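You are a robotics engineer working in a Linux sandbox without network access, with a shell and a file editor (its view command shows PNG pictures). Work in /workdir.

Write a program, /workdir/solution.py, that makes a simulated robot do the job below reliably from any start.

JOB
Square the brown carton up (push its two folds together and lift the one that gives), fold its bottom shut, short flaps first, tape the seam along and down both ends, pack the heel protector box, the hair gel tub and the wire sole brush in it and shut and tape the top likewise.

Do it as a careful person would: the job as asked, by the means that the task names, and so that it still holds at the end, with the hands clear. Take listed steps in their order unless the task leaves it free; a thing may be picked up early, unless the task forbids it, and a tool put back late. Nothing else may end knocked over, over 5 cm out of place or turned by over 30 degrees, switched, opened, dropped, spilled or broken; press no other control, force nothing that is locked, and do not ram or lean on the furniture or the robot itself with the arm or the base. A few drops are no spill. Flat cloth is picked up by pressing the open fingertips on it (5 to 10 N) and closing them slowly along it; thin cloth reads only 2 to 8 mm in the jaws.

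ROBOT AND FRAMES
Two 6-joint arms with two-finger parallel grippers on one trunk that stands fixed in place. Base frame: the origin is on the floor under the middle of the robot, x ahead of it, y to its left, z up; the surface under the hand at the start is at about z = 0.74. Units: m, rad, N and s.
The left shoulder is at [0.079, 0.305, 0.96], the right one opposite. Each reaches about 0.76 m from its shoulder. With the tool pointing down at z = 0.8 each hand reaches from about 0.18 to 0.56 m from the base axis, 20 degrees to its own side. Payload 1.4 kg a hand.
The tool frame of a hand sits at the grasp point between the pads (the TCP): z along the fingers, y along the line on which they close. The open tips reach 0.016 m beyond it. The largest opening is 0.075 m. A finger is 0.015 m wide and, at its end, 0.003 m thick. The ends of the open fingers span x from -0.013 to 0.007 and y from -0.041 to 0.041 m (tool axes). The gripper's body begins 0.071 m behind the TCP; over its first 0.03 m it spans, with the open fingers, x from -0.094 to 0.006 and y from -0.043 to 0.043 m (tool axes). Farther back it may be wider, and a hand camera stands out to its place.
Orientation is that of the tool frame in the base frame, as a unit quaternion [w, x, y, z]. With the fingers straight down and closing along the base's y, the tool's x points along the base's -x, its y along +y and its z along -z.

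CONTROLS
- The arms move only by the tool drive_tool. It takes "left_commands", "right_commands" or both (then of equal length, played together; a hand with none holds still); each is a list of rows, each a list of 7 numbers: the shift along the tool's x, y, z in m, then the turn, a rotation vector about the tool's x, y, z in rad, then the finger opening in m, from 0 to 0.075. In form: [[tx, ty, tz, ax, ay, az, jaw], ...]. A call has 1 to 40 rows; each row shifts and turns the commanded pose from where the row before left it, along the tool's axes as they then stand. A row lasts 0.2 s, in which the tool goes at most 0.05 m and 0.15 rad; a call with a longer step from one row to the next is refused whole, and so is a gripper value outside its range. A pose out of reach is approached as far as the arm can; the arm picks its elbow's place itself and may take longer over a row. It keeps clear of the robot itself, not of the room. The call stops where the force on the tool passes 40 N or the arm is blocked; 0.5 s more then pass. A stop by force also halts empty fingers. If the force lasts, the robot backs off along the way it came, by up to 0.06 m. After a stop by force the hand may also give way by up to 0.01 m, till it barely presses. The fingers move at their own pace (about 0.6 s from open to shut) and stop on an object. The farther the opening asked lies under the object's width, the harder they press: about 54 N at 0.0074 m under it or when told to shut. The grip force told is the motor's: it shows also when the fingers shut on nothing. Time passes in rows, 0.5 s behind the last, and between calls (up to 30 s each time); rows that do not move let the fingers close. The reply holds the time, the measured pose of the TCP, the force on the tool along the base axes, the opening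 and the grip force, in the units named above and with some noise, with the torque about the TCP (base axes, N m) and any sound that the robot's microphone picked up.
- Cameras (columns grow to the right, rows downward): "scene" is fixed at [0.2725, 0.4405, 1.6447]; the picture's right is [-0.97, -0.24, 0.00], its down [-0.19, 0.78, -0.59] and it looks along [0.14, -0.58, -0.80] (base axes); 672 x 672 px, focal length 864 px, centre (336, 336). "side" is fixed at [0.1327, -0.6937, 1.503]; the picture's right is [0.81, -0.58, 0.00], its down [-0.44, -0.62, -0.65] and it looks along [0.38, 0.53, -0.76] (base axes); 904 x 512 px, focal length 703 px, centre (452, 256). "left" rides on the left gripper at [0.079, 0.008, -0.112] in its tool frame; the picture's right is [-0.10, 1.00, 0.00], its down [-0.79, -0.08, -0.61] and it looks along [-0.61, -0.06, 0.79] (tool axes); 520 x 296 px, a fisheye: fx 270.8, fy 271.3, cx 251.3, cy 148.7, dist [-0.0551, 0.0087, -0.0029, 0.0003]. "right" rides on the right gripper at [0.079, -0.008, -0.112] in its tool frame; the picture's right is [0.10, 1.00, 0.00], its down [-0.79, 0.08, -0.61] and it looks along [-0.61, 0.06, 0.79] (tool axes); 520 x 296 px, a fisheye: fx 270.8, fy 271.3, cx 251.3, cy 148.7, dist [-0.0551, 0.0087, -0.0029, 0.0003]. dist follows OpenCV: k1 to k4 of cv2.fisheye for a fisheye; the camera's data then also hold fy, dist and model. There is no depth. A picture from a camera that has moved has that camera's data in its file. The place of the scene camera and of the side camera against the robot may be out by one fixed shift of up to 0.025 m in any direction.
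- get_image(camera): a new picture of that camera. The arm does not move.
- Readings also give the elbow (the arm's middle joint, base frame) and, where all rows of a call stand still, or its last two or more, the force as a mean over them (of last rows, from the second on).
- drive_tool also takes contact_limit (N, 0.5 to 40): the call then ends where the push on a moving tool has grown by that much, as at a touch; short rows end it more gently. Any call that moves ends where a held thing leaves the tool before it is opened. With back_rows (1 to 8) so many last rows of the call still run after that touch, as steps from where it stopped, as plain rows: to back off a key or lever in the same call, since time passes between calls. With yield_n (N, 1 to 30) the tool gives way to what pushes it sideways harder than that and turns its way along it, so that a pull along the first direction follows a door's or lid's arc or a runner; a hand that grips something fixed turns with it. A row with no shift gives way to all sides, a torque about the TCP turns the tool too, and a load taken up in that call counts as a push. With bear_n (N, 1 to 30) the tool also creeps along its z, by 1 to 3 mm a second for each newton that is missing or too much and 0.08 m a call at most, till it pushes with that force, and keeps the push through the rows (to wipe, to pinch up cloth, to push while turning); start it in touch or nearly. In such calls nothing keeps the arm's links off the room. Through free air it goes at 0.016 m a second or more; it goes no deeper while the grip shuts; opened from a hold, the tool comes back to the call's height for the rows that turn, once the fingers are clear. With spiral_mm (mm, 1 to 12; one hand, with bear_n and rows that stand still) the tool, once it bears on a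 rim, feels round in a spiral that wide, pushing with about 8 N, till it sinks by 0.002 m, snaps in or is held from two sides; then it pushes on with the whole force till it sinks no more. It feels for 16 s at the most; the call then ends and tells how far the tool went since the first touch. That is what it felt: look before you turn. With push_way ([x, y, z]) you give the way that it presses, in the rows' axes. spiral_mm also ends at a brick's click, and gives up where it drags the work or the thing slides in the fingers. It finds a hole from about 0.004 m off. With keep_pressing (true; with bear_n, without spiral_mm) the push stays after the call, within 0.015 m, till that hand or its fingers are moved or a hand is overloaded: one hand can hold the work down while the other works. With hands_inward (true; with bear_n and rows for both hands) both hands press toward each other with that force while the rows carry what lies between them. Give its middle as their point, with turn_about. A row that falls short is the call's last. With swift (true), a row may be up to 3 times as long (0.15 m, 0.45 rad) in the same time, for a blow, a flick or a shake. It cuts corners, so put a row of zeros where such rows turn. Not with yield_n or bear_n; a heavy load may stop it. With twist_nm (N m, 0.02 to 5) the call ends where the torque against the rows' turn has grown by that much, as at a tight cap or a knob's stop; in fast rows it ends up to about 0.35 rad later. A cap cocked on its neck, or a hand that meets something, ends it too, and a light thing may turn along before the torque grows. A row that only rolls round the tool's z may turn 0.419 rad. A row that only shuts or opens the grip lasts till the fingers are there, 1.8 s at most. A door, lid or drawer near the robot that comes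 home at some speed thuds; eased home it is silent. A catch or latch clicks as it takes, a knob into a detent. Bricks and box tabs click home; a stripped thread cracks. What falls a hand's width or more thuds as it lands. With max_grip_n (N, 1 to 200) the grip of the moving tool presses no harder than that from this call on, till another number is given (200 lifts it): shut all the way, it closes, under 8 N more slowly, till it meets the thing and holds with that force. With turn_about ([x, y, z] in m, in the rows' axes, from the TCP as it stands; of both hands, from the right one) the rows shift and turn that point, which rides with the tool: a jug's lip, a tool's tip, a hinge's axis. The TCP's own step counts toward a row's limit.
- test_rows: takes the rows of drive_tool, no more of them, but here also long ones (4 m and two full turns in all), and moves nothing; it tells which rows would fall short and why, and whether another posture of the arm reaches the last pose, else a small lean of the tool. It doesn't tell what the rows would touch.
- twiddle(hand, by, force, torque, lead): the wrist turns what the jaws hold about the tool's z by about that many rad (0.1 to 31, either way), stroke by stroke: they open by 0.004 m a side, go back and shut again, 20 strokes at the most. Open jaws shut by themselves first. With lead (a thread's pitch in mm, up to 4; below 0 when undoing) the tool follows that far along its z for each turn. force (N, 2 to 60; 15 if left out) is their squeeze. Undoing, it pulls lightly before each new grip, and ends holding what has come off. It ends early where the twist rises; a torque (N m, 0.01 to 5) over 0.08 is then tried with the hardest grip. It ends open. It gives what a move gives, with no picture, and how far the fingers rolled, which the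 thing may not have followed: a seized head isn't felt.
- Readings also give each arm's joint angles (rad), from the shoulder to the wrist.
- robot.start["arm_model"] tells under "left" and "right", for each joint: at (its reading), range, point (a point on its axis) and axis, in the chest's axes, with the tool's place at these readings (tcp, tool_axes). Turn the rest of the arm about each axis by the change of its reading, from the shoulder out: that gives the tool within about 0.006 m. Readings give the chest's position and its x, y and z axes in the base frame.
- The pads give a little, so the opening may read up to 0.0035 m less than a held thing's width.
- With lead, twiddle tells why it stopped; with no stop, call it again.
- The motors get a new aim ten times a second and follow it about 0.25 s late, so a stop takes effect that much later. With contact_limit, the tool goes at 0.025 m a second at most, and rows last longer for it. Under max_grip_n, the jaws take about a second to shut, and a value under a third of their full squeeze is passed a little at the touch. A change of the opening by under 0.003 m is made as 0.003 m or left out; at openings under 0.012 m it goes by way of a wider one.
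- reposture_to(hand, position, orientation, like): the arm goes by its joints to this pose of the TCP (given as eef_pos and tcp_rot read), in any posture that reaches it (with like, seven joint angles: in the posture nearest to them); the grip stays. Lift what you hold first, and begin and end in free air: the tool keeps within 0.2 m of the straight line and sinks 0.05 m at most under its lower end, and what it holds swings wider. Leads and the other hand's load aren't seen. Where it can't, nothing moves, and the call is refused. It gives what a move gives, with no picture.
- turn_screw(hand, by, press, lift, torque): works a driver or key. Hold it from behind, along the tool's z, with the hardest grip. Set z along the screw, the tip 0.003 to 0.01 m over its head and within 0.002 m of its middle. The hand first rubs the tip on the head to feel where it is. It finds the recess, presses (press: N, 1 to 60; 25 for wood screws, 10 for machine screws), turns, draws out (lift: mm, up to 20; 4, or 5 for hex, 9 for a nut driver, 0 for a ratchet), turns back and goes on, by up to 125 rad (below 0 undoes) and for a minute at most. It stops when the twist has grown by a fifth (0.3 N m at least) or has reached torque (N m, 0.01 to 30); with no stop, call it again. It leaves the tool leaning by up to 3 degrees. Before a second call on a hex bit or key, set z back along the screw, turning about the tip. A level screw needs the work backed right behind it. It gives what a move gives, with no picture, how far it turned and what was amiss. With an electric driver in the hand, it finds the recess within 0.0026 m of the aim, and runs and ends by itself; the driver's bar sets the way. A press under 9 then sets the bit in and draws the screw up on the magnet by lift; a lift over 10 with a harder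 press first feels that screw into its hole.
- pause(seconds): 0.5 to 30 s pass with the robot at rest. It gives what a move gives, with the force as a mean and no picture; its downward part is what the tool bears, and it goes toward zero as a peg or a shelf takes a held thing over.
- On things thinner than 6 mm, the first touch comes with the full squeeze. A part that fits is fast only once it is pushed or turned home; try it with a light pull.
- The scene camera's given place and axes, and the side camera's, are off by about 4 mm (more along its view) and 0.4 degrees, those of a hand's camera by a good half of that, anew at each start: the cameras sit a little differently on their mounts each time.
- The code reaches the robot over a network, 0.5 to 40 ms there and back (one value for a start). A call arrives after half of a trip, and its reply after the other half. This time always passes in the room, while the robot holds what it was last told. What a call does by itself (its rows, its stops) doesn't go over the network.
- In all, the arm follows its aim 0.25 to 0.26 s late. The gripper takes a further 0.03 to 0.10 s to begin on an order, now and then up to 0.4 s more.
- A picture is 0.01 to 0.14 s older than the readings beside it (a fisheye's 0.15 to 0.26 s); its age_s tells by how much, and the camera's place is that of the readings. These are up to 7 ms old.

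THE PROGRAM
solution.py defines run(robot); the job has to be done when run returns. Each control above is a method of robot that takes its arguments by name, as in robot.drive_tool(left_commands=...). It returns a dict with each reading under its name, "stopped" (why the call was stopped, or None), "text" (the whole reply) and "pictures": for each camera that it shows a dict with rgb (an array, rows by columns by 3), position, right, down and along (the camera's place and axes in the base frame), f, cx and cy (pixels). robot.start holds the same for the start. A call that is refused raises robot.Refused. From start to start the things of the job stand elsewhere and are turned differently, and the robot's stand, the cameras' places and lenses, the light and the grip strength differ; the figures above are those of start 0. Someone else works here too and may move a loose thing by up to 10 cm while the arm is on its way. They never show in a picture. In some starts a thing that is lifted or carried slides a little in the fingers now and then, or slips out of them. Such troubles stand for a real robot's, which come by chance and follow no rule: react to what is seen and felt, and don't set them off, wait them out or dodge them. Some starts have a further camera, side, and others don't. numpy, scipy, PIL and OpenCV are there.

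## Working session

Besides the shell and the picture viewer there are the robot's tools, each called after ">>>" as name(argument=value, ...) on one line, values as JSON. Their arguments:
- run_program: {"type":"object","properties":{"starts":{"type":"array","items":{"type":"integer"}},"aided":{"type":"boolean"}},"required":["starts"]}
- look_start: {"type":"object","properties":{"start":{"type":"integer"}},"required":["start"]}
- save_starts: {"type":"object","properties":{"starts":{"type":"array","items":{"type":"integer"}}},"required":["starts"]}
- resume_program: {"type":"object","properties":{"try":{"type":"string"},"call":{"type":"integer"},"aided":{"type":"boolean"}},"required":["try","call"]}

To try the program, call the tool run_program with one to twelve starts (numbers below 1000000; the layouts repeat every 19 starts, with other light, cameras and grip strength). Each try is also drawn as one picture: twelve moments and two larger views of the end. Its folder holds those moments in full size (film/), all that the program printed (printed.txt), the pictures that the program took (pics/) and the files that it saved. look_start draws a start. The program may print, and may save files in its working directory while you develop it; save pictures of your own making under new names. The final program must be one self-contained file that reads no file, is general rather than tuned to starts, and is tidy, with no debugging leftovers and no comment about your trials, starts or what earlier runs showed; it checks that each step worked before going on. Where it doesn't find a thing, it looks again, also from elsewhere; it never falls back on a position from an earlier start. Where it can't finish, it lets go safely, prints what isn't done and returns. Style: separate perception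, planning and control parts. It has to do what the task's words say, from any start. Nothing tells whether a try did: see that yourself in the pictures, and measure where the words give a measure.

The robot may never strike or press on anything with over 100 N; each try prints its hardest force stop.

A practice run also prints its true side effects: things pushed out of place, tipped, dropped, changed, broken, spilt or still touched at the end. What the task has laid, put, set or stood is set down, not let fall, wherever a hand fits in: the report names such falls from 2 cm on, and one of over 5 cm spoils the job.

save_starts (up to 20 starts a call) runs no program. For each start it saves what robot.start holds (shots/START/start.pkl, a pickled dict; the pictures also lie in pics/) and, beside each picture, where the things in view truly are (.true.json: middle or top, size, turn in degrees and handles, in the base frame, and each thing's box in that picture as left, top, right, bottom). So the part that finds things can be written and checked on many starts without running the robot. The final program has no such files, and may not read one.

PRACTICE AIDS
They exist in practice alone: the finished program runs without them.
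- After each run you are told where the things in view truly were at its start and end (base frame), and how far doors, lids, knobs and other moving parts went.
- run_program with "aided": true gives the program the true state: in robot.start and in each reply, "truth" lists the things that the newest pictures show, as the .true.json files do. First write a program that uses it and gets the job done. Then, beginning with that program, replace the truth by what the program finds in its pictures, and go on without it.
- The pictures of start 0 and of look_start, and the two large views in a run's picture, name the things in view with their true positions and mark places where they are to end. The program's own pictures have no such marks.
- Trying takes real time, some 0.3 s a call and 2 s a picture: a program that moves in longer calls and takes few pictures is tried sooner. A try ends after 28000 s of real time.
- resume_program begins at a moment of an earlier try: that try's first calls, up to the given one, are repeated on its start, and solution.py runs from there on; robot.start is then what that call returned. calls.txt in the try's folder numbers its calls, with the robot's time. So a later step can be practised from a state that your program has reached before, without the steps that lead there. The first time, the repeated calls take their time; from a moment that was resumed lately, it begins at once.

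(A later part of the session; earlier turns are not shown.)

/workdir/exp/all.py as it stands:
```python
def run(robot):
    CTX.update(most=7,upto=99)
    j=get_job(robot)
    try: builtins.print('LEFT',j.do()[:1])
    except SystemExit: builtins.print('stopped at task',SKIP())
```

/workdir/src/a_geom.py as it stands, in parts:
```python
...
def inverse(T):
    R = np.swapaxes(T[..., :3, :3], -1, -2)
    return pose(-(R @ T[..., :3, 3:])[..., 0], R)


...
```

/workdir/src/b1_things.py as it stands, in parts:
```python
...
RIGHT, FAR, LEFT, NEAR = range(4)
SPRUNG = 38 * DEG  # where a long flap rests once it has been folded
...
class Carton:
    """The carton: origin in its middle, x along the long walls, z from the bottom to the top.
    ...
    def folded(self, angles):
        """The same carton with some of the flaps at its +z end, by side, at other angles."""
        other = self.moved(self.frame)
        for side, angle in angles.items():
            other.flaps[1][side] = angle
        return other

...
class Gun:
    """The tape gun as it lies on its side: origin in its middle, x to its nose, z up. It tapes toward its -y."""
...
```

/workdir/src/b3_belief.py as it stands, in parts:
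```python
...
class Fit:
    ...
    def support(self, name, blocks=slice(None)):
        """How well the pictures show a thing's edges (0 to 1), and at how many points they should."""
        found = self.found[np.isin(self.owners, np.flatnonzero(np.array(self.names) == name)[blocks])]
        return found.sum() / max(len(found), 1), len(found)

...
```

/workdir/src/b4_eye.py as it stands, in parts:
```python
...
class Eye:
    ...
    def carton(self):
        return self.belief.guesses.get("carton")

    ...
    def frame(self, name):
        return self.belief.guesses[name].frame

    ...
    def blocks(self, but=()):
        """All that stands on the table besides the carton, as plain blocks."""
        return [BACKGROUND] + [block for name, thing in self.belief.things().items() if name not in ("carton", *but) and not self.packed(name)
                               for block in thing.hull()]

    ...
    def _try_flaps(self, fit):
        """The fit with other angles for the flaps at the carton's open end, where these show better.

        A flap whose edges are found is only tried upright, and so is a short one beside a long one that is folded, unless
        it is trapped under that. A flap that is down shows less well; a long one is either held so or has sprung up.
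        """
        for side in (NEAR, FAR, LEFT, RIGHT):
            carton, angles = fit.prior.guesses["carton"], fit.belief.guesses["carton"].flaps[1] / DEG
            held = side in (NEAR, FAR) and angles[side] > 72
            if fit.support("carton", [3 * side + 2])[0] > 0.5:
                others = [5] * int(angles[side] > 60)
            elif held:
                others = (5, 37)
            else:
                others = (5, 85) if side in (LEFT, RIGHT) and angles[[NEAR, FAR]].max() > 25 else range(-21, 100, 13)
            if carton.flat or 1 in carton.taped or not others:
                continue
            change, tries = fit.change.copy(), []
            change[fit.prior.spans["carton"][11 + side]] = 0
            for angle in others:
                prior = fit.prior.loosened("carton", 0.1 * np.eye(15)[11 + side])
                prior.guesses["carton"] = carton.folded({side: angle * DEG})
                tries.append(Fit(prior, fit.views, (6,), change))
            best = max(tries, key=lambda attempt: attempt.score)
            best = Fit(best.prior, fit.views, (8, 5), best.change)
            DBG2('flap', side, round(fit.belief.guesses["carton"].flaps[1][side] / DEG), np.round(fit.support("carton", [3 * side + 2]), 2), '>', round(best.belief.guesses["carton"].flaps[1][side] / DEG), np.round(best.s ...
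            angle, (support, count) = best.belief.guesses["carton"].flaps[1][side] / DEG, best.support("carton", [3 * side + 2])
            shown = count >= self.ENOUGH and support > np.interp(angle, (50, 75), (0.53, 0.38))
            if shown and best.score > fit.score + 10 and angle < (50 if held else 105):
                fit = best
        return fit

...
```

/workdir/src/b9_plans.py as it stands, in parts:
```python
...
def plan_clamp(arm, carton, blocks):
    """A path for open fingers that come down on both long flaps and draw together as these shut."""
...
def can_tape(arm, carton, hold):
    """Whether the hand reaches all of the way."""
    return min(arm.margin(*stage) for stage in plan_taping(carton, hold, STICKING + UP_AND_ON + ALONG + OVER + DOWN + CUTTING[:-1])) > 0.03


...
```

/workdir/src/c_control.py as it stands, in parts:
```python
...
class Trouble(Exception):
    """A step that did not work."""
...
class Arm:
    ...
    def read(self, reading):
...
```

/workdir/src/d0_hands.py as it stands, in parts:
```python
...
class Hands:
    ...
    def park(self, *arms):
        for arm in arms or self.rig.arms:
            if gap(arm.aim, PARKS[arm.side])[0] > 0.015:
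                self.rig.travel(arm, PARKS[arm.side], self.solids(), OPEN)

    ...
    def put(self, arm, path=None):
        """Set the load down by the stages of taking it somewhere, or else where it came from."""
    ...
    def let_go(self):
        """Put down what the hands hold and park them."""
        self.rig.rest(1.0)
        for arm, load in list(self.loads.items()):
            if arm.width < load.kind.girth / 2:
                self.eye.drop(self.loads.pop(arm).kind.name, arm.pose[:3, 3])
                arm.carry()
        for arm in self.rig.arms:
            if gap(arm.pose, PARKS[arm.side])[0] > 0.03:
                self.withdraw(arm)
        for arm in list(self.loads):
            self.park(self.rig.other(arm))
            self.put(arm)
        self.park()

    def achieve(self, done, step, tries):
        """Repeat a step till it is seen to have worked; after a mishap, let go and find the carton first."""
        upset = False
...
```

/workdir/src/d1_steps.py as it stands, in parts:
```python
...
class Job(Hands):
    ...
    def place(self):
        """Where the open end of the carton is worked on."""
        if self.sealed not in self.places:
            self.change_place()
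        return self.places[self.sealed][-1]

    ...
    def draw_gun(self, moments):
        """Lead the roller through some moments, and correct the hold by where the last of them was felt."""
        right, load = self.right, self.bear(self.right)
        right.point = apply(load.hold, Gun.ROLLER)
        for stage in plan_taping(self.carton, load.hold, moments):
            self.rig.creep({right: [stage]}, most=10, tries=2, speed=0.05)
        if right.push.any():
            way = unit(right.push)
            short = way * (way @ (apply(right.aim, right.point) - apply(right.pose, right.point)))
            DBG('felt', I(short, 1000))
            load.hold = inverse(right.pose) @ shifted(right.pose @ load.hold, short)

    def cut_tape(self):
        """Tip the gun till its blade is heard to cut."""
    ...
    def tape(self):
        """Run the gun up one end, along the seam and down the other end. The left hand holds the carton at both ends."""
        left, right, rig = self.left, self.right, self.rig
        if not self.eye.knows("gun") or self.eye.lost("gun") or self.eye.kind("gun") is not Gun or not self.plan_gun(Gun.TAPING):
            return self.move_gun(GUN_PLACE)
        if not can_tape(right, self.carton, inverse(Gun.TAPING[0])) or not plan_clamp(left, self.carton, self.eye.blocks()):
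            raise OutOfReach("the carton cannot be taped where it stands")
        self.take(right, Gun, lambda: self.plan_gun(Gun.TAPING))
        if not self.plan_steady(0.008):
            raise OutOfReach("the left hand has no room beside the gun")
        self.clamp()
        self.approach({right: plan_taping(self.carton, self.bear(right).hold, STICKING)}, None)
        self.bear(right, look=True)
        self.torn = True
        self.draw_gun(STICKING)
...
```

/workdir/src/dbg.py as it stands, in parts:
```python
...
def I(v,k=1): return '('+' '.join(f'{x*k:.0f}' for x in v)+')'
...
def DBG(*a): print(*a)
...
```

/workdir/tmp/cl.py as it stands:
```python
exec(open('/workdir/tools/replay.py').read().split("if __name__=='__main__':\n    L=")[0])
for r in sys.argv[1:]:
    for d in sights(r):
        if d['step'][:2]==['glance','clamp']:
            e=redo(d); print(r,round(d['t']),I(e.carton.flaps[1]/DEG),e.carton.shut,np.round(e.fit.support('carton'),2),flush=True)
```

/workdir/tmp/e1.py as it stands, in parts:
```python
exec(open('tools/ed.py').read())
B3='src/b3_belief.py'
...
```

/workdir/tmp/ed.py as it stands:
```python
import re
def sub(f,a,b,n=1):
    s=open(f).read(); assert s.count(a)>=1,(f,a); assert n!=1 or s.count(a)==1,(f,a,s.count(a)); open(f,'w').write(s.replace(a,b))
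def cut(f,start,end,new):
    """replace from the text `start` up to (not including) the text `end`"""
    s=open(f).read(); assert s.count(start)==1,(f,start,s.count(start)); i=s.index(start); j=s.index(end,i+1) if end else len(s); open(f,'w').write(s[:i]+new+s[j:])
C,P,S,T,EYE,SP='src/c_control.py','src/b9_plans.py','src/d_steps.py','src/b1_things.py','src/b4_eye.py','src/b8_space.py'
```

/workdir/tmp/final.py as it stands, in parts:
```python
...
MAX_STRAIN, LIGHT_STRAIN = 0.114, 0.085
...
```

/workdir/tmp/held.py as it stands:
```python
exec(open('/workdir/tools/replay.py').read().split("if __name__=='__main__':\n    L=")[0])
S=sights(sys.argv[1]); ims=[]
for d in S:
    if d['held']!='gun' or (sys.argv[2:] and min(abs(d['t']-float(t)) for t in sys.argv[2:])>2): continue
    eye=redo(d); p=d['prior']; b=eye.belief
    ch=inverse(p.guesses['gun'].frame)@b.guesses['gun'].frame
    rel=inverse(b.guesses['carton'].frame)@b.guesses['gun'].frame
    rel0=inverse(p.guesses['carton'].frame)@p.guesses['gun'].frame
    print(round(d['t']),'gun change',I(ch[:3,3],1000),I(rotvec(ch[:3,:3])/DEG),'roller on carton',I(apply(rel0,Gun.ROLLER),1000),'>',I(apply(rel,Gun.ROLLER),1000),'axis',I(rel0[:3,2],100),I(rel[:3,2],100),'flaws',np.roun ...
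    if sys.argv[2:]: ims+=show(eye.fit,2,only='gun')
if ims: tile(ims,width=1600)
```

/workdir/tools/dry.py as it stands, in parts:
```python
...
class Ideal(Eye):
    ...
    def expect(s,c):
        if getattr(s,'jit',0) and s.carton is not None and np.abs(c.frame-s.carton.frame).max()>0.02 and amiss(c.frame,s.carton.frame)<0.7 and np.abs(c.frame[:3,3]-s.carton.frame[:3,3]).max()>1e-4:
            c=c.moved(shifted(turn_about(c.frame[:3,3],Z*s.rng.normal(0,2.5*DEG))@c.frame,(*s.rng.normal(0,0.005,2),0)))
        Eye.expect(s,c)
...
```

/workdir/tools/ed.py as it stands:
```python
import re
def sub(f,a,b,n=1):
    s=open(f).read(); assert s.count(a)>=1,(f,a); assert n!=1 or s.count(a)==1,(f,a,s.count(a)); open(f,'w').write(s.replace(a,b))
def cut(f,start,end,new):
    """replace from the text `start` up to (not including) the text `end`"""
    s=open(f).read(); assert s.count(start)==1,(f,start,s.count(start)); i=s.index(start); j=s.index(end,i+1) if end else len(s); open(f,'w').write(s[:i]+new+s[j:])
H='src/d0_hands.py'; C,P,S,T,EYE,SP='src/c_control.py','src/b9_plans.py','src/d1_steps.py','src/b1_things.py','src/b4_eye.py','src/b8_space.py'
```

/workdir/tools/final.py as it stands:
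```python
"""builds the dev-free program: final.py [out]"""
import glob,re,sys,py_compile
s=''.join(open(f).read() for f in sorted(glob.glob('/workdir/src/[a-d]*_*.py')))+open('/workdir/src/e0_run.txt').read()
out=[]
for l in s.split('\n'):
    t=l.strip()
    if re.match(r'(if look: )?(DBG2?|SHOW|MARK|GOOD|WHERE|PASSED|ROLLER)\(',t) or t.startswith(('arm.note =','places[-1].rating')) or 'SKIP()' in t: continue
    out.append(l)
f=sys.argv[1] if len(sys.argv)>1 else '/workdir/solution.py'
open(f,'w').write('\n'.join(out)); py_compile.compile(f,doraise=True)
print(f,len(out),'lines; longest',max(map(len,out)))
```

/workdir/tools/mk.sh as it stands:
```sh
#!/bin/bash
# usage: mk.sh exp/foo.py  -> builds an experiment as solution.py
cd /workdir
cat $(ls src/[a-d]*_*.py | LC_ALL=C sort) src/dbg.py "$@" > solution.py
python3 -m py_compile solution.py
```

```bash
cd /workdir && python3 - <<'E'
exec(open('tools/ed.py').read())
sub(EYE,"others = (5, 37)","others = (5, 45)")
sub(EYE,"if shown and best.score > fit.score + 10 and angle < (50 if held else 105):","if shown and best.score > fit.score + (30 if held else 10) and angle < (55 if held else 105):")
E
sed -i 's/^for r in sys.argv/V2[0]=True\nfor r in sys.argv/' tmp/cl.py
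(python3 tmp/cl.py 118_start111 > tmp/h0.txt 2>&1 & python3 tmp/cl.py 118_start113 118_start116 > tmp/h1.txt 2>&1; wait); cat tmp/h0.txt tmp/h1.txt | grep -v "flap [02]" | awk '/flap/{printf "%s|", $0; next}{print}' | tr -s ' ' | cut -c1-190
```

```text
 flap 3 95 [ 0.38 101. ] > 54 [ 0.52 146. ] 44| flap 1 94 [ 0.36 83. ] > 48 [ 0.4 119. ] 11|118_start111 297 (91 94 87 54) False [ 0.47 720. ]
 flap 3 91 [ 0.43 91. ] > 53 [ 0.53 145. ] 46| flap 1 95 [ 0.37 65. ] > 48 [ 0.41 120. ] 8|118_start111 358 (94 93 85 58) False [ 0.48 749. ]
 flap 3 93 [ 0.4 96. ] > 53 [ 0.53 146. ] 36| flap 1 92 [ 0.57 102. ] > 5 [ 0.18 131. ] -66|118_start111 418 (94 92 95 53) False [ 0.48 735. ]
 flap 3 93 [ 0.39 111. ] > 53 [ 0.54 152. ] 39| flap 1 92 [ 0.56 94. ] > 4 [ 0.13 125. ] -71|118_start111 479 (91 92 95 53) False [ 0.49 732. ]
 flap 3 92 [ 0.46 123. ] > 54 [ 0.54 152. ] 36| flap 1 92 [ 0.58 93. ] > 4 [ 0.13 128. ] -75|118_start111 543 (94 92 97 54) False [ 0.49 735. ]
 flap 3 92 [ 0.45 116. ] > 53 [ 0.55 145. ] 48| flap 1 92 [ 0.55 94. ] > 4 [ 0.15 138. ] -75|118_start111 606 (91 92 97 53) False [ 0.5 729. ]
 flap 3 92 [ 0.48 116. ] > 54 [ 0.54 150. ] 37| flap 1 92 [ 0.57 93. ] > 5 [ 0.15 133. ] -73|118_start111 669 (93 92 98 54) False [ 0.49 735. ]
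 flap 3 96 [ 0.43 109. ] > 53 [ 0.46 152. ] 32| flap 1 95 [ 0.34 62. ] > 47 [ 0.41 113. ] 49|118_start111 1211 (89 95 89 96) True [ 0.43 643. ]
 flap 3 92 [ 0.52 131. ] > 0 [ 0.23 175. ] -17| flap 1 94 [ 0.48 68. ] > 45 [ 0.31 112. ] 18|118_start111 1276 (91 94 97 92) True [ 0.49 676. ]
 flap 3 92 [ 0.38 53. ] > 45 [ 0.33 92. ] 12| flap 1 89 [ 0.39 74. ] > 46 [ 0.38 119. ] 11|118_start113 303 (90 89 87 92) True [ 0.47 704. ]
 flap 3 94 [ 0.36 62. ] > 46 [ 0.32 92. ] -6| flap 1 90 [ 0.44 158. ] > 51 [ 0.4 110. ] -11|118_start113 366 (89 90 87 94) True [ 0.48 745. ]
 flap 3 94 [ 0.28 53. ] > 45 [ 0.33 92. ] 6| flap 1 92 [ 0.45 135. ] > 51 [ 0.41 111. ] 5|118_start113 432 (89 92 87 94) True [ 0.47 712. ]
 flap 3 95 [ 0.33 67. ] > 45 [ 0.31 90. ] -6| flap 1 92 [ 0.47 156. ] > 51 [ 0.4 101. ] -12|118_start113 493 (89 92 85 95) True [ 0.47 796. ]
 flap 3 93 [ 0.51 87. ] > 0 [ 0.17 89. ] -23| flap 1 97 [ 0.43 75. ] > 49 [ 0.49 105. ] 27|118_start113 980 (91 97 92 93) True [ 0.47 570. ]
 flap 3 96 [ 0.32 91. ] > 55 [ 0.3 139. ] 35| flap 1 88 [ 0.31 72. ] > 50 [ 0.3 136. ] -3|118_start116 329 (92 93 85 96) True [ 0.44 891. ]
 flap 3 93 [ 0.34 106. ] > 54 [ 0.39 143. ] 49| flap 1 93 [ 0.45 103. ] > 46 [ 0.3 150. ] -10|118_start116 392 (92 93 96 93) True [ 0.46 822. ]
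 flap 3 91 [ 0.6 162. ] > -2 [ 0.13 116. ] -37| flap 1 93 [ 0.51 110. ] > 4 [ 0.09 141. ] -38|118_start116 939 (90 93 94 91) True [ 0.47 823. ]
118_start116 1073 (90 90 90 90) True [ 0.4 827. ]
```

```bash
cd /workdir && sed -n 44,197p src/b1_things.py; grep -n "SPRUNG" src/*.py
```

```text
class Carton:
    """The carton: origin in its middle, x along the long walls, z from the bottom to the top.

    Sides 0 to 3 face +x, +y, -x and -y. The ends are -1 (bottom) and 1 (top). The skew is how far the short walls
    are from square, a flap's angle counts inward from the plane of its wall, and taped lists the ends that are so.
    """

    LENGTH, WIDTH, CARD, FLAP = 0.2, 0.13, 0.0036, 0.066
    HINGE = (0.0443, 0.0482)  # from the middle to the flaps of a short and of a long wall

    def __init__(self, frame, skew=0.0, flaps=None, taped=()):
        self.frame, self.skew, self.taped = frame, skew, tuple(taped)
        self.flaps = {end: np.zeros(4) if flaps is None else np.array(flaps[end], float) for end in (-1, 1)}

    def moved(self, frame):
        return Carton(frame, self.skew, self.flaps, self.taped)

    def nudged(self, change):
        """The carton with its near wall moved by six numbers, its skew changed by the next and its flaps by the rest."""
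        other = Carton(np.eye(4), self.skew + change[6], {-1: self.flaps[-1] + change[7:11], 1: self.flaps[1] + change[11:]}, self.taped)
        return other.moved(nudged(self.wall(NEAR), change) @ inverse(other.wall(NEAR)))

    def folded(self, angles):
        """The same carton with some of the flaps at its +z end, by side, at other angles."""
        other = self.moved(self.frame)
        for side, angle in angles.items():
            other.flaps[1][side] = angle
        return other

    def sheared(self, frame, skew):
        """The same carton at another place and, unless tape keeps it square, at another skew."""
        return Carton(frame, self.skew if self.taped else skew, self.flaps, self.taped)

    def with_tape(self):
        """The same carton with its +z end shut and taped."""
        return Carton(self.frame, self.skew, {**self.flaps, 1: [90 * DEG] * 4}, {*self.taped, 1})

    def without_tape(self):
        """The same carton with the long flaps of its +z end sprung up."""
        return Carton(self.frame, self.skew, self.flaps, set(self.taped) - {1}).folded(dict.fromkeys((NEAR, FAR), SPRUNG))

    def way_of_tape(self):
        """Frames on the seam of the +z end and down both end walls: x along the tape, z outward."""
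        top, end = self.HINGE[1] + self.CARD, self.LENGTH / 2 + self.CARD
        return [self.frame @ pose((x, 0, top)) for x in (-0.078, 0, 0.078)] + [
            self.frame @ pose((end * sign, 0, top - 0.026), rot(Y * sign * 90 * DEG)) for sign in (-1, 1)]

    @classmethod
    def lying(cls, x, y, yaw, skew=0.0):
        """The carton on its near wall, whose middle is at x and y, with the +z end to the right of its x."""
        turn = rot(Z * yaw) @ rot(X * math.pi / 2)
        middle = vec(math.sin(skew), math.cos(skew), 0) * cls.WIDTH / 2 + Y * cls.CARD
        return cls(pose(vec(x, y, TABLE) + turn @ middle, turn), skew)

    def standing(self, x, y, yaw):
        """The same carton stood on its -z end."""
        return self.moved(pose((x, y, TABLE + self.HINGE[1] + (self.CARD if -1 in self.taped else self.FLAP)), rot(Z * yaw)))

    @property
    def shut(self):
        """Whether all flaps of the +z end are down."""
        return self.flaps[1][[NEAR, FAR]].min() > 72 * DEG and self.flaps[1].min() > 55 * DEG

    @property
    def height(self):
        """How far its lowest corner is over the table, leaving out the flaps of a carton that is about to lie on a wall."""
        bearing = [panel for (_, end), panel in self.panels().items() if abs(self.frame[2, 2]) > 0.2 or not end]
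        return min(panel.frame[2, 3] - np.abs(panel.frame[2, :3]) @ panel.half for panel in bearing) - TABLE

    def holds(self, point):
        return bool((np.abs(apply(inverse(self.frame), point)) < (self.LENGTH / 2, self.WIDTH / 2, self.HINGE[1] + 0.01)).all())

    def settled(self):
        """The same carton at rest on the table, on the wall or the end that faces down."""
        down = min([self.wall(side)[:3, 1] for side in range(4)] + [self.frame[:3, 2], -self.frame[:3, 2]], key=lambda way: way[2])
        level = self.moved(turn_about(self.frame[:3, 3], np.cross(down, -Z) / np.sinc(math.acos(min(1.0, -down[2])) / math.pi)) @ self.frame)
        return level.moved(shifted(level.frame, -Z * level.height))

    def ways_to_rest(self):
        """The carton on each of its faces and, unless an end is taped, also lying less square."""
        ways = [self.moved(pose(self.frame[:3, 3], rot(turn * 90 * DEG))).settled() for turn in (0 * X, X, 2 * X, -X, Y, -Y)]
        if not self.taped:
            ways += [Carton.lying(*self.frame[:2, 3], 0, skew * DEG) for skew in (30, 60, 88)]
        return ways

    @property
    def upright(self):
        return abs(self.frame[2, 2]) > 0.7

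    @property
    def flat(self):
        return self.skew > 75 * DEG

    def flipped(self):
        """The same carton with the names of its two ends exchanged."""
        flaps = {end: self.flaps[-end][[RIGHT, NEAR, LEFT, FAR]] for end in (-1, 1)}
        return Carton(self.frame @ pose(R=rot(X * math.pi)), -self.skew, flaps, [-end for end in self.taped])

    def reversed(self):
        """The same carton with the names of its opposite sides exchanged."""
        return Carton(self.frame @ pose(R=rot(Z * math.pi)), self.skew, {end: np.roll(self.flaps[end], 2) for end in (-1, 1)}, self.taped)

    def on_near_wall(self):
        """The same lying carton with its sides so named that it lies on the near one. An open sleeve leans toward its +x."""
        carton = self.flipped() if self.skew < 0 and not self.taped else self
        return carton.reversed() if carton.frame[2, 1] < 0 else carton

    def facing(self, yaw):
        """The same standing carton with its sides so named that its x is nearest to a yaw."""
        return self.reversed() if math.cos(yaw_of(self.frame) - yaw) < 0 else self

    def named_like(self, other):
        """The same carton with its ends and sides named as those of another that face the same ways, if both stand."""
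        if not (self.upright and other.upright):
            return self
        return (self.flipped() if self.frame[2, 2] * other.frame[2, 2] < 0 else self).facing(yaw_of(other.frame))

    @property
    def foot(self):
        """Of a lying carton: x, y and yaw of the wall that it lies on."""
        return (*self.wall(NEAR)[:2, 3], yaw_of(self.frame))

    def span(self, side):
        return self.LENGTH if side % 2 else self.WIDTH

    def wall(self, side, end=1):
        """A wall's frame: origin in the middle of its inner face, y outward, z toward that end."""
        sin, cos = math.sin(self.skew), math.cos(self.skew)
        sign = 1 if side < 2 else -1
        x, y, out_x, out_y = sign * (vec(sin * self.WIDTH / 2, cos * self.WIDTH / 2, 0, 1) if side % 2 else vec(self.LENGTH / 2, 0, cos, -sin))
        return self.frame @ vec([end * out_y, out_x, 0, x], [-end * out_x, out_y, 0, y], [0, 0, end, 0], [0, 0, 0, 1])

    def flap(self, side, end, angle=None):
        """A flap's frame: origin in the middle of its hinge, y outward, z toward its free edge."""
        angle = self.flaps[end][side] if angle is None else angle
        sin, cos = math.sin(angle), math.cos(angle)
        return self.wall(side, end) @ vec([1, 0, 0, 0], [0, cos, -sin, 0], [0, sin, cos, self.HINGE[side % 2]], [0, 0, 0, 1])

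    def panels(self):
        """The walls (side, 0) and the flaps (side, end) as blocks."""
        out = {}
        for side in range(4):
            out[side, 0] = Block(self.wall(side) @ pose(Y * self.CARD / 2),
                                 (self.span(side), self.CARD, 2 * self.HINGE[side % 2]), CARD)
            for end in (-1, 1):
                out[side, end] = Block(self.flap(side, end) @ pose((0, self.CARD / 2, self.FLAP / 2)),
                                       (self.span(side) - 0.005, self.CARD, self.FLAP), CARD)
        return out

    def blocks(self):
        """The panels, and over each taped seam a patch of card that hides it."""
        return [*self.panels().values(), *(Block(self.frame @ pose(Z * end * (self.HINGE[1] + self.CARD)), (self.LENGTH, 0.07, 0.002), CARD)
                                           for end in self.taped)]

src/b1_things.py:5:SPRUNG = 38 * DEG  # where a long flap rests once it has been folded
src/b1_things.py:83:        return Carton(self.frame, self.skew, self.flaps, set(self.taped) - {1}).folded(dict.fromkeys((NEAR, FAR), SPRUNG))
src/b9_plans.py:517:            and plan_roll(left, creased.folded({NEAR: SPRUNG}), FAR, blocks)):
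src/d1_steps.py:267:        self.eye.expect(self.carton.folded({side: SPRUNG}))
```

```bash
cd /workdir && python3 - <<'E'
exec(open('tools/ed.py').read())
sub(EYE,'''A flap that is down shows less well; a long one is either held so or has sprung up.
''','''A flap that is down shows less well. A long one that is held down can only have been missed.
''')
sub(EYE,'''            if fit.support("carton", [3 * side + 2])[0] > 0.5:
                others = [5] * int(angles[side] > 60)
            elif held:
                others = (5, 45)
''','''            if held or fit.support("carton", [3 * side + 2])[0] > 0.5:
                others = [5] * int(angles[side] > 60)
''')
sub(EYE,"angle < (55 if held else 105)","angle < (20 if held else 105)")
sub(T,'''    def way_of_tape(self):''','''    def released(self):
        """The same carton once nothing but tape holds the long flaps of its +z end down."""
        return self if 1 in self.taped else self.folded({side: min(self.flaps[1][side], SPRUNG) for side in (NEAR, FAR)})

    def way_of_tape(self):''')
sub(T,'''        """The same carton with the long flaps of its +z end sprung up."""
        return Carton(self.frame, self.skew, self.flaps, set(self.taped) - {1}).folded(dict.fromkeys((NEAR, FAR), SPRUNG))
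''','''        return Carton(self.frame, self.skew, self.flaps, set(self.taped) - {1}).released()
''')
sub(H,'''            self.put(arm)
        self.park()
''','''            self.put(arm)
        self.park()
        if self.carton:
            self.eye.expect(self.carton.released())
''')
# taping guards
sub(S,'''            DBG('felt', I(short, 1000))
''','''            DBG('felt', I(short, 1000))
            if abs(short[2]) > 0.018:
                raise Trouble("the roller has missed the carton")
''')
sub(S,'''        if not can_tape(right, self.carton, inverse(Gun.TAPING[0])) or not plan_clamp(left, self.carton, self.eye.blocks()):
''','''        if (math.dist(self.carton.frame[:2, 3], self.place[:2]) > 0.09 or not can_tape(right, self.carton, inverse(Gun.TAPING[0]))
                or not plan_clamp(left, self.carton, self.eye.blocks())):
''')
E
(python3 tmp/cl.py 118_start111 > tmp/h0.txt 2>&1 & python3 tmp/cl.py 118_start113 118_start116 > tmp/h1.txt 2>&1; wait); cat tmp/h0.txt tmp/h1.txt | grep -v "flap " | cut -c1-100; python3 tmp/held.py 118_start109 2>&1 | head -0; timeout 500 python3 -u tools/dry.py 3 2>&1 | tail -12 | cut -c1-150
```

```text
118_start111 297 (94 93 86 93) True [  0.42 709.  ]
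118_start111 358 (93 92 86 91) True [  0.42 698.  ]
118_start111 418 (93 93 94 93) True [  0.46 658.  ]
118_start111 479 (93 92 95 93) True [  0.45 676.  ]
118_start111 543 (93 92 96 92) True [  0.45 688.  ]
118_start111 606 (92 94 95 92) True [  0.45 667.  ]
118_start111 669 (93 93 94 92) True [  0.46 674.  ]
118_start111 1211 (89 95 89 96) True [  0.43 643.  ]
118_start111 1276 (91 94 97 92) True [  0.49 676.  ]
118_start113 303 (90 89 87 92) True [  0.47 704.  ]
118_start113 366 (89 90 87 94) True [  0.48 745.  ]
118_start113 432 (89 92 87 94) True [  0.47 712.  ]
118_start113 493 (89 92 85 95) True [  0.47 796.  ]
118_start113 980 (91 97 92 93) True [  0.47 570.  ]
118_start116 329 (92 93 85 96) True [  0.44 891.  ]
118_start116 392 (92 93 96 93) True [  0.46 822.  ]
118_start116 939 (90 93 94 91) True [  0.47 823.  ]
118_start116 1073 (90 90 90 90) True [  0.4 827. ]
3 (0 0 0) (0 0 0) [relay heel][] 379 calls 641 s; cpu 21 
```

```bash
cd /workdir && python3 tools/final.py >/dev/null 2>&1; cp solution.py tmp/final_v2.py; wc -l tmp/final_v2.py; tools/mk.sh exp/all.py && echo built
```

```text
2998 tmp/final_v2.py
built
```

>>> run_program(starts=[117,118,119,120,121,122,123,124,125,126,127,128])

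```text
start 117: the program ran to its end; ended at 986 s after 887 calls; force stops 1, the hardest at 40 N; side effects: none; picture: runs/119_start117/film.png
truly, at the start (base frame, m): brown carton middle [0.327, -0.109, 0.742], turned -89.0 degrees; heel protector box middle [0.4, 0.227, 0.764], turned 126.0 degrees; brown carton inside top [0.285, -0.11, 0.808], turned -89.0 degrees; hair gel tub middle [0.372, 0.131, 0.766], turned 123.0 degrees; wire sole brush middle [0.284, 0.122, 0.761], turned 120.0 degrees; brown carton left wall middle [0.326, -0.074, 0.748], turned to 2.0 degrees (shut 90.0, open 0.0); brown carton left bottom flap middle [0.249, -0.075, 0.748], turned to 0.0 degrees (shut 90.0, open 0.0); brown carton front bottom flap middle [0.246, -0.111, 0.742], turned to 0.0 degrees (shut 90.0, open 0.0); goods board middle [0.353, 0.167, 0.744], turned 123.0 degrees; brown carton left top flap middle [0.404, -0.072, 0.748], turned to 0.0 degrees (shut 90.0, open 0.0); brown carton front top flap middle [0.408, -0.107, 0.742], turned to 0.0 degrees (shut 90.0, open 0.0); brown carton back wall middle [0.329, -0.239, 0.75], turned to 178.0 degrees (shut 90.0, open 0.0); brown carton back bottom flap middle [0.248, -0.24, 0.75], turned to 0.0 degrees (shut 90.0, open 0.0); brown carton back top flap middle [0.411, -0.237, 0.75], turned to 0.0 degrees (shut 90.0, open 0.0); brown carton right wall middle [0.33, -0.274, 0.744], turned to 2.0 degrees (shut 90.0, open 0.0); brown carton right bottom flap middle [0.253, -0.275, 0.744], turned to -0.0 degrees (shut 90.0, open 0.0)
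truly, at the end (base frame, m): brown carton middle [0.53, -0.18, 0.79], turned -55.0 degrees; red tape gun middle [0.358, -0.507, 0.769], turned -7.0 degrees; goods board middle [0.358, 0.17, 0.744], turned 123.0 degrees; brown carton back wall middle [0.42, -0.256, 0.79], turned to 90.3 degrees (shut 90.0, open 0.0); brown carton back top flap middle [0.448, -0.237, 0.84], turned to 87.2 degrees (shut 90.0, open 0.0); brown carton right top flap middle [0.514, -0.274, 0.835], turned to 89.4 degrees (shut 90.0, open 0.0); brown carton right wall middle [0.533, -0.302, 0.79], turned to 89.7 degrees (shut 90.0, open 0.0); white t-shirt middle [0.672, 0.32, 0.781], its own corners (two of the hem, then the upper outer ends) [[0.676, 0.4, 0.745], [0.695, 0.32, 0.745], [0.571, 0.303, 0.745], [0.743, 0.378, 0.747]], the middle of its top edge [0.612, 0.235, 0.746], 16% lying open; washing basket middle [0.66, 0.327, 0.785], turned 180.0 degrees; brown carton front top flap middle [0.503, -0.198, 0.84], turned to 87.4 degrees (shut 90.0, open 0.0); brown carton left top flap middle [0.436, -0.161, 0.835], turned to 89.5 degrees (shut 90.0, open 0.0)
truly, parts that move: brown carton left wall turns from 90 (shut) to 0 (open) degrees: 2 at the start, 2 to 135 on the way, 89.7 at the end; brown carton left bottom flap turns from 90 (shut) to 0 (open) degrees: 0 at the start, -23.2 to 157.6 on the way, 89.6 at the end; brown carton front bottom flap turns from 90 (shut) to 0 (open) degrees: 0 at the start, -0.3 to 90.3 on the way, 89.7 at the end; brown carton left top flap turns from 90 (shut) to 0 (open) degrees: 0 at the start, -24.3 to 159.2 on the way, 89.5 at the end; brown carton front top flap turns from 90 (shut) to 0 (open) degrees: 0 at the start, -20.7 to 87.4 on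 the way, 87.4 at the end; brown carton back wall turns from 90 (shut) to 0 (open) degrees: 178 at the start, 45 to 178 on the way, 90.3 at the end; brown carton back bottom flap turns from 90 (shut) to 0 (open) degrees: 0 at the start, -19.6 to 90.4 on the way, 90 at the end; brown carton back top flap turns from 90 (shut) to 0 (open) degrees: 0 at the start, -0.3 to 87.3 on the way, 87.2 at the end
LEFT []

start 118: the program ran to its end; ended at 2191 s after 1242 calls; force stops 0; side effects: tape gun is still touched; picture: runs/119_start118/film.png
truly, at the start (base frame, m): brown carton middle [0.368, -0.26, 0.742], turned 12.0 degrees; heel protector box middle [0.325, 0.152, 0.764], turned -167.0 degrees; brown carton inside top [0.377, -0.301, 0.808], turned 12.0 degrees; hair gel tub middle [0.402, 0.089, 0.766], turned -170.0 degrees; wire sole brush middle [0.377, 0.004, 0.761], turned -173.0 degrees; goods board middle [0.362, 0.085, 0.744], turned -170.0 degrees; brown carton left wall middle [0.334, -0.267, 0.748], turned to 2.0 degrees (shut 90.0, open 0.0); brown carton left top flap middle [0.318, -0.191, 0.748], turned to 0.0 degrees (shut 90.0, open 0.0); brown carton left bottom flap middle [0.35, -0.343, 0.748], turned to 0.0 degrees (shut 90.0, open 0.0); brown carton front top flap middle [0.351, -0.18, 0.742], turned to 0.0 degrees (shut 90.0, open 0.0); brown carton front bottom flap middle [0.385, -0.339, 0.742], turned to 0.0 degrees (shut 90.0, open 0.0); brown carton back wall middle [0.495, -0.233, 0.75], turned to 178.0 degrees (shut 90.0, open 0.0); brown carton back top flap middle [0.478, -0.153, 0.75], turned to 0.0 degrees (shut 90.0, open 0.0); brown carton back bottom flap middle [0.512, -0.312, 0.75], turned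 to 0.0 degrees (shut 90.0, open 0.0); brown carton right top flap middle [0.513, -0.15, 0.744], turned to -0.0 degrees (shut 90.0, open 0.0); red tape gun middle [0.459, -0.564, 0.769], turned -11.0 degrees
truly, at the end (base frame, m): brown carton middle [0.386, -0.244, 0.854], turned -48.0 degrees; heel protector box middle [0.325, 0.152, 0.764], turned -167.0 degrees; brown carton inside top [0.436, -0.2, 0.896], turned -48.0 degrees; hair gel tub middle [0.402, 0.089, 0.766], turned -170.0 degrees; wire sole brush middle [0.377, 0.004, 0.761], turned -173.0 degrees; red tape gun middle [0.401, -0.648, 0.802], turned 22.0 degrees; brown carton left bottom flap middle [0.391, -0.149, 0.898], turned to 90.5 degrees (shut 90.0, open 0.0); brown carton front bottom flap middle [0.411, -0.222, 0.902], turned to 90.3 degrees (shut 90.0, open 0.0); brown carton back bottom flap middle [0.462, -0.178, 0.902], turned to 90.3 degrees (shut 90.0, open 0.0); brown carton left wall middle [0.369, -0.124, 0.854], turned to 89.6 degrees (shut 90.0, open 0.0); brown carton back wall middle [0.487, -0.156, 0.854], turned to 90.4 degrees (shut 90.0, open 0.0); brown carton right bottom flap middle [0.482, -0.252, 0.898], turned to 90.0 degrees (shut 90.0, open 0.0); brown carton left top flap middle [0.369, -0.124, 0.777], turned to 0.2 degrees (shut 90.0, open 0.0); brown carton right wall middle [0.504, -0.277, 0.854], turned to 89.6 degrees (shut 90.0, open 0.0); brown carton front top flap middle [0.387, -0.244, 0.773], turned to 1.1 degrees (shut 90.0, open 0.0); brown carton back top flap middle [0.487, -0.156, 0.773], turned to 0.7 degrees (shut 90.0, open 0.0)
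truly, parts that move: brown carton left wall turns from 90 (shut) to 0 (open) degrees: 2 at the start, 2 to 135 on the way, 89.6 at the end; brown carton left top flap turns from 90 (shut) to 0 (open) degrees: 0 at the start, 0 to 0.5 on the way, 0.2 at the end; brown carton left bottom flap turns from 90 (shut) to 0 (open) degrees: 0 at the start, -21.2 to 160.6 on the way, 90.5 at the end; brown carton front top flap turns from 90 (shut) to 0 (open) degrees: 0 at the start, -0.6 to 3.4 on the way, 1.1 at the end; brown carton front bottom flap turns from 90 (shut) to 0 (open) degrees: 0 at the start, -0.6 to 90.4 on the way, 90.3 at the end; brown carton back wall turns from 90 (shut) to 0 (open) degrees: 178 at the start, 45 to 178 on the way, 90.4 at the end; brown carton back top flap turns from 90 (shut) to 0 (open) degrees: 0 at the start, -0.8 to 1.3 on the way, 0.7 at the end; brown carton back bottom flap turns from 90 (shut) to 0 (open) degrees: 0 at the start, -19.4 to 90.4 on the way, 90.3 at the end
stopped at task 3

start 119: the program ran to its end; ended at 951 s after 877 calls; force stops 0; side effects: none; picture: runs/119_start119/film.png
truly, at the start (base frame, m): brown carton middle [0.323, -0.197, 0.742], turned -102.0 degrees; heel protector box middle [0.298, 0.101, 0.764], turned -85.0 degrees; brown carton inside top [0.282, -0.189, 0.808], turned -102.0 degrees; hair gel tub middle [0.371, 0.169, 0.766], turned -88.0 degrees; wire sole brush middle [0.451, 0.132, 0.761], turned -91.0 degrees; brown carton left wall middle [0.33, -0.163, 0.748], turned to 2.0 degrees (shut 90.0, open 0.0); goods board middle [0.369, 0.129, 0.744], turned -88.0 degrees; brown carton back wall middle [0.297, -0.324, 0.75], turned to 178.0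 degrees (shut 90.0, open 0.0); brown carton front top flap middle [0.403, -0.213, 0.742], turned to 0.0 degrees (shut 90.0, open 0.0); brown carton left top flap middle [0.406, -0.178, 0.748], turned to 0.0 degrees (shut 90.0, open 0.0); brown carton front bottom flap middle [0.244, -0.181, 0.742], turned to 0.0 degrees (shut 90.0, open 0.0); brown carton left bottom flap middle [0.254, -0.147, 0.748], turned to 0.0 degrees (shut 90.0, open 0.0); brown carton back top flap middle [0.377, -0.341, 0.75], turned to 0.0 degrees (shut 90.0, open 0.0); brown carton back bottom flap middle [0.218, -0.308, 0.75], turned to 0.0 degrees (shut 90.0, open 0.0); brown carton right wall middle [0.29, -0.359, 0.744], turned to 2.0 degrees (shut 90.0, open 0.0); brown carton right top flap middle [0.366, -0.374, 0.744], turned to -0.0 degrees (shut 90.0, open 0.0)
truly, at the end (base frame, m): brown carton middle [0.52, -0.17, 0.79], turned -53.0 degrees; red tape gun middle [0.417, -0.516, 0.769], turned -14.0 degrees; goods board middle [0.369, 0.129, 0.744], turned -88.0 degrees; brown carton back wall middle [0.414, -0.252, 0.79], turned to 90.4 degrees (shut 90.0, open 0.0); brown carton back top flap middle [0.441, -0.232, 0.838], turned to 90.2 degrees (shut 90.0, open 0.0); brown carton right top flap middle [0.509, -0.266, 0.834], turned to 89.9 degrees (shut 90.0, open 0.0); brown carton right wall middle [0.529, -0.292, 0.79], turned to 89.6 degrees (shut 90.0, open 0.0); brown carton front top flap middle [0.494, -0.19, 0.838], turned to 90.2 degrees (shut 90.0, open 0.0); brown carton left top flap middle [0.426, -0.156, 0.834], turned to 89.9 degrees (shut 90.0, open 0.0)
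truly, parts that move: brown carton left wall turns from 90 (shut) to 0 (open) degrees: 2 at the start, 2 to 135 on the way, 89.6 at the end; brown carton back wall turns from 90 (shut) to 0 (open) degrees: 178 at the start, 45 to 178 on the way, 90.4 at the end; brown carton front top flap turns from 90 (shut) to 0 (open) degrees: 0 at the start, -16.6 to 90.3 on the way, 90.2 at the end; brown carton left top flap turns from 90 (shut) to 0 (open) degrees: 0 at the start, -23.2 to 158.6 on the way, 89.9 at the end; brown carton front bottom flap turns from 90 (shut) to 0 (open) degrees: 0 at the start, -0.6 to 90.4 on the way, 89.8 at the end; brown carton left bottom flap turns from 90 (shut) to 0 (open) degrees: 0 at the start, -23.5 to 160.2 on the way, 89.6 at the end; brown carton back top flap turns from 90 (shut) to 0 (open) degrees: 0 at the start, -0.2 to 90.3 on the way, 90.2 at the end; brown carton back bottom flap turns from 90 (shut) to 0 (open) degrees: 0 at the start, -18.1 to 90.4 on the way, 90 at the end
LEFT []

start 120: the program ran to its end; ended at 1092 s after 967 calls; force stops 0; side effects: none; picture: runs/119_start120/film.png
truly, at the start (base frame, m): brown carton middle [0.396, -0.23, 0.742], turned -60.0 degrees; heel protector box middle [0.484, 0.194, 0.764], turned 114.0 degrees; brown carton inside top [0.36, -0.251, 0.808], turned -60.0 degrees; hair gel tub middle [0.438, 0.106, 0.766], turned 111.0 degrees; wire sole brush middle [0.35, 0.114, 0.761], turned 108.0 degrees; brown carton left bottom flap middle [0.312, -0.238, 0.748], turned to 0.0 degrees (shut 90.0, open 0.0); brown carton left wall middle [0.378, -0.199, 0.748], turned to 2.0 degrees (shut 90.0, open 0.0); brown carton front bottom flap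 middle [0.326, -0.271, 0.742], turned to 0.0 degrees (shut 90.0, open 0.0); brown carton left top flap middle [0.445, -0.16, 0.748], turned to 0.0 degrees (shut 90.0, open 0.0); brown carton front top flap middle [0.466, -0.189, 0.742], turned to 0.0 degrees (shut 90.0, open 0.0); brown carton back bottom flap middle [0.391, -0.383, 0.75], turned to 0.0 degrees (shut 90.0, open 0.0); brown carton back wall middle [0.462, -0.342, 0.75], turned to 178.0 degrees (shut 90.0, open 0.0); brown carton right bottom flap middle [0.412, -0.411, 0.744], turned to -0.0 degrees (shut 90.0, open 0.0); brown carton right wall middle [0.479, -0.372, 0.744], turned to 2.0 degrees (shut 90.0, open 0.0); brown carton back top flap middle [0.532, -0.301, 0.75], turned to 0.0 degrees (shut 90.0, open 0.0); brown carton right top flap middle [0.546, -0.333, 0.744], turned to -0.0 degrees (shut 90.0, open 0.0)
truly, at the end (base frame, m): brown carton middle [0.523, -0.176, 0.79], turned -54.0 degrees; red tape gun middle [0.438, -0.597, 0.769], turned -20.0 degrees; goods board middle [0.426, 0.147, 0.744], turned 110.0 degrees; brown carton back wall middle [0.416, -0.255, 0.79], turned to 90.4 degrees (shut 90.0, open 0.0); brown carton back top flap middle [0.442, -0.236, 0.838], turned to 90.1 degrees (shut 90.0, open 0.0); brown carton right top flap middle [0.51, -0.271, 0.834], turned to 89.7 degrees (shut 90.0, open 0.0); brown carton right wall middle [0.529, -0.298, 0.79], turned to 89.6 degrees (shut 90.0, open 0.0); brown carton front top flap middle [0.497, -0.196, 0.838], turned to 90.1 degrees (shut 90.0, open 0.0); brown carton left top flap middle [0.429, -0.16, 0.834], turned to 89.7 degrees (shut 90.0, open 0.0)
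truly, parts that move: brown carton left bottom flap turns from 90 (shut) to 0 (open) degrees: 0 at the start, -23.1 to 160.8 on the way, 89.6 at the end; brown carton left wall turns from 90 (shut) to 0 (open) degrees: 2 at the start, 2 to 135 on the way, 89.6 at the end; brown carton front bottom flap turns from 90 (shut) to 0 (open) degrees: 0 at the start, -0.8 to 90.4 on the way, 89.9 at the end; brown carton left top flap turns from 90 (shut) to 0 (open) degrees: 0 at the start, -23.9 to 159.5 on the way, 89.7 at the end; brown carton front top flap turns from 90 (shut) to 0 (open) degrees: 0 at the start, -12.5 to 90.2 on the way, 90.1 at the end; brown carton back bottom flap turns from 90 (shut) to 0 (open) degrees: 0 at the start, -19.3 to 90.4 on the way, 90 at the end; brown carton back wall turns from 90 (shut) to 0 (open) degrees: 178 at the start, 45 to 178 on the way, 90.4 at the end; brown carton right bottom flap turns from 90 (shut) to 0 (open) degrees: -0 at the start, -2.7 to 99.3 on the way, 89.6 at the end
LEFT []

start 121: the program ran to its end; ended at 1002 s after 881 calls; force stops 0; side effects: none; picture: runs/119_start121/film.png
truly, at the start (base frame, m): brown carton middle [0.346, -0.212, 0.742], turned -65.0 degrees; heel protector box middle [0.439, 0.009, 0.764], turned 12.0 degrees; brown carton inside top [0.307, -0.23, 0.808], turned -65.0 degrees; hair gel tub middle [0.363, 0.072, 0.766], turned 9.0 degrees; wire sole brush middle [0.389, 0.157, 0.761], turned 6.0 degrees; brown carton front bottom flap middle [0.272, -0.247, 0.742], turned to 0.0 degrees (shut 90.0, open 0.0); brown carton left bottom flap middle [0.261, -0.213, 0.748], turned to 0.0 degrees (shut 90.0, open 0.0); brown carton back bottom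 flap middle [0.327, -0.365, 0.75], turned to 0.0 degrees (shut 90.0, open 0.0); brown carton left wall middle [0.331, -0.181, 0.748], turned to 2.0 degrees (shut 90.0, open 0.0); brown carton back wall middle [0.401, -0.33, 0.75], turned to 178.0 degrees (shut 90.0, open 0.0); brown carton right bottom flap middle [0.346, -0.395, 0.744], turned to -0.0 degrees (shut 90.0, open 0.0); brown carton right wall middle [0.416, -0.362, 0.744], turned to 2.0 degrees (shut 90.0, open 0.0); brown carton left top flap middle [0.401, -0.148, 0.748], turned to 0.0 degrees (shut 90.0, open 0.0); brown carton front top flap middle [0.419, -0.178, 0.742], turned to 0.0 degrees (shut 90.0, open 0.0); brown carton back top flap middle [0.474, -0.296, 0.75], turned to 0.0 degrees (shut 90.0, open 0.0); brown carton right top flap middle [0.486, -0.329, 0.744], turned to -0.0 degrees (shut 90.0, open 0.0)
truly, at the end (base frame, m): brown carton middle [0.527, -0.175, 0.79], turned -54.0 degrees; red tape gun middle [0.383, -0.571, 0.769], turned -11.0 degrees; goods board middle [0.403, 0.076, 0.744], turned 9.0 degrees; brown carton back wall middle [0.419, -0.254, 0.79], turned to 90.2 degrees (shut 90.0, open 0.0); brown carton back top flap middle [0.446, -0.234, 0.838], turned to 90.0 degrees (shut 90.0, open 0.0); brown carton right wall middle [0.533, -0.297, 0.79], turned to 89.8 degrees (shut 90.0, open 0.0); brown carton front top flap middle [0.5, -0.194, 0.838], turned to 90.0 degrees (shut 90.0, open 0.0); brown carton left top flap middle [0.432, -0.159, 0.834], turned to 89.7 degrees (shut 90.0, open 0.0)
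truly, parts that move: brown carton front bottom flap turns from 90 (shut) to 0 (open) degrees: 0 at the start, -3.3 to 90.4 on the way, 89.9 at the end; brown carton left bottom flap turns from 90 (shut) to 0 (open) degrees: 0 at the start, -20.9 to 160.5 on the way, 89.6 at the end; brown carton back bottom flap turns from 90 (shut) to 0 (open) degrees: 0 at the start, -19.5 to 90.4 on the way, 90 at the end; brown carton left wall turns from 90 (shut) to 0 (open) degrees: 2 at the start, 2 to 135 on the way, 89.8 at the end; brown carton back wall turns from 90 (shut) to 0 (open) degrees: 178 at the start, 45 to 178 on the way, 90.2 at the end; brown carton right bottom flap turns from 90 (shut) to 0 (open) degrees: -0 at the start, -7.4 to 99.6 on the way, 89.6 at the end; brown carton right wall turns from 90 (shut) to 0 (open) degrees: 2 at the start, 2 to 135 on the way, 89.8 at the end; brown carton left top flap turns from 90 (shut) to 0 (open) degrees: 0 at the start, -24.4 to 158.5 on the way, 89.7 at the end
LEFT []

start 122: the program ran to its end; ended at 880 s after 798 calls; force stops 0; side effects: none; picture: runs/119_start122/film.png
truly, at the start (base frame, m): brown carton middle [0.475, -0.103, 0.742], turned -110.0 degrees; heel protector box middle [0.516, 0.125, 0.764], turned 3.0 degrees; brown carton inside top [0.436, -0.089, 0.808], turned -110.0 degrees; hair gel tub middle [0.452, 0.201, 0.766], turned 0.0 degrees; wire sole brush middle [0.492, 0.28, 0.761], turned -3.0 degrees; brown carton back bottom flap middle [0.355, -0.198, 0.75], turned to 0.0 degrees (shut 90.0, open 0.0); brown carton right bottom flap middle [0.347, -0.232, 0.744], turned to -0.0 degrees (shut 90.0, open 0.0); brown carton front bottom flap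 middle [0.399, -0.075, 0.742], turned to 0.0 degrees (shut 90.0, open 0.0); brown carton left bottom flap middle [0.414, -0.044, 0.748], turned to 0.0 degrees (shut 90.0, open 0.0); brown carton back wall middle [0.432, -0.225, 0.75], turned to 178.0 degrees (shut 90.0, open 0.0); brown carton right wall middle [0.42, -0.258, 0.744], turned to 2.0 degrees (shut 90.0, open 0.0); brown carton left wall middle [0.487, -0.07, 0.748], turned to 2.0 degrees (shut 90.0, open 0.0); brown carton back top flap middle [0.508, -0.252, 0.75], turned to 0.0 degrees (shut 90.0, open 0.0); brown carton right top flap middle [0.493, -0.284, 0.744], turned to -0.0 degrees (shut 90.0, open 0.0); brown carton front top flap middle [0.552, -0.13, 0.742], turned to 0.0 degrees (shut 90.0, open 0.0); brown carton left top flap middle [0.56, -0.096, 0.748], turned to 0.0 degrees (shut 90.0, open 0.0)
truly, at the end (base frame, m): brown carton middle [0.374, -0.252, 0.854], turned -53.0 degrees; heel protector box middle [0.516, 0.125, 0.764], turned 3.0 degrees; brown carton inside top [0.427, -0.212, 0.896], turned -53.0 degrees; hair gel tub middle [0.452, 0.201, 0.766], turned 0.0 degrees; wire sole brush middle [0.492, 0.28, 0.761], turned -3.0 degrees; goods board middle [0.492, 0.198, 0.744], turned 0.0 degrees; red tape gun middle [0.553, -0.589, 0.789], turned 110.0 degrees; brown carton front bottom flap middle [0.395, -0.236, 0.922], turned to 52.4 degrees (shut 90.0, open 0.0); brown carton right bottom flap middle [0.471, -0.267, 0.899], turned to 88.0 degrees (shut 90.0, open 0.0); brown carton right wall middle [0.49, -0.294, 0.854], turned to 88.2 degrees (shut 90.0, open 0.0); brown carton front top flap middle [0.374, -0.252, 0.773], turned to 0.2 degrees (shut 90.0, open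 0.0); brown carton right top flap middle [0.49, -0.294, 0.777], turned to 0.2 degrees (shut 90.0, open 0.0); brown carton back bottom flap middle [0.462, -0.19, 0.923], turned to 51.6 degrees (shut 90.0, open 0.0); brown carton left bottom flap middle [0.386, -0.159, 0.899], turned to 88.0 degrees (shut 90.0, open 0.0); brown carton left wall middle [0.366, -0.132, 0.854], turned to 88.2 degrees (shut 90.0, open 0.0); brown carton back wall middle [0.482, -0.174, 0.854], turned to 91.8 degrees (shut 90.0, open 0.0)
truly, parts that move: brown carton back bottom flap turns from 90 (shut) to 0 (open) degrees: 0 at the start, -21.8 to 90 on the way, 51.6 at the end; brown carton right bottom flap turns from 90 (shut) to 0 (open) degrees: -0 at the start, -1.3 to 99.6 on the way, 88 at the end; brown carton front bottom flap turns from 90 (shut) to 0 (open) degrees: 0 at the start, -0.3 to 89.9 on the way, 52.4 at the end; brown carton left bottom flap turns from 90 (shut) to 0 (open) degrees: 0 at the start, -23.3 to 158 on the way, 88 at the end; brown carton back wall turns from 90 (shut) to 0 (open) degrees: 178 at the start, 45 to 178 on the way, 91.8 at the end; brown carton right wall turns from 90 (shut) to 0 (open) degrees: 2 at the start, 2 to 135 on the way, 88.2 at the end; brown carton left wall turns from 90 (shut) to 0 (open) degrees: 2 at the start, 2 to 135 on the way, 88.2 at the end; brown carton back top flap turns from 90 (shut) to 0 (open) degrees: 0 at the start, -0.3 to 1.3 on the way, 0.9 at the end
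stopped at task 3

start 123: the program ran to its end; ended at 997 s after 893 calls; force stops 1, the hardest at 40 N; side effects: none; picture: runs/119_start123/film.png
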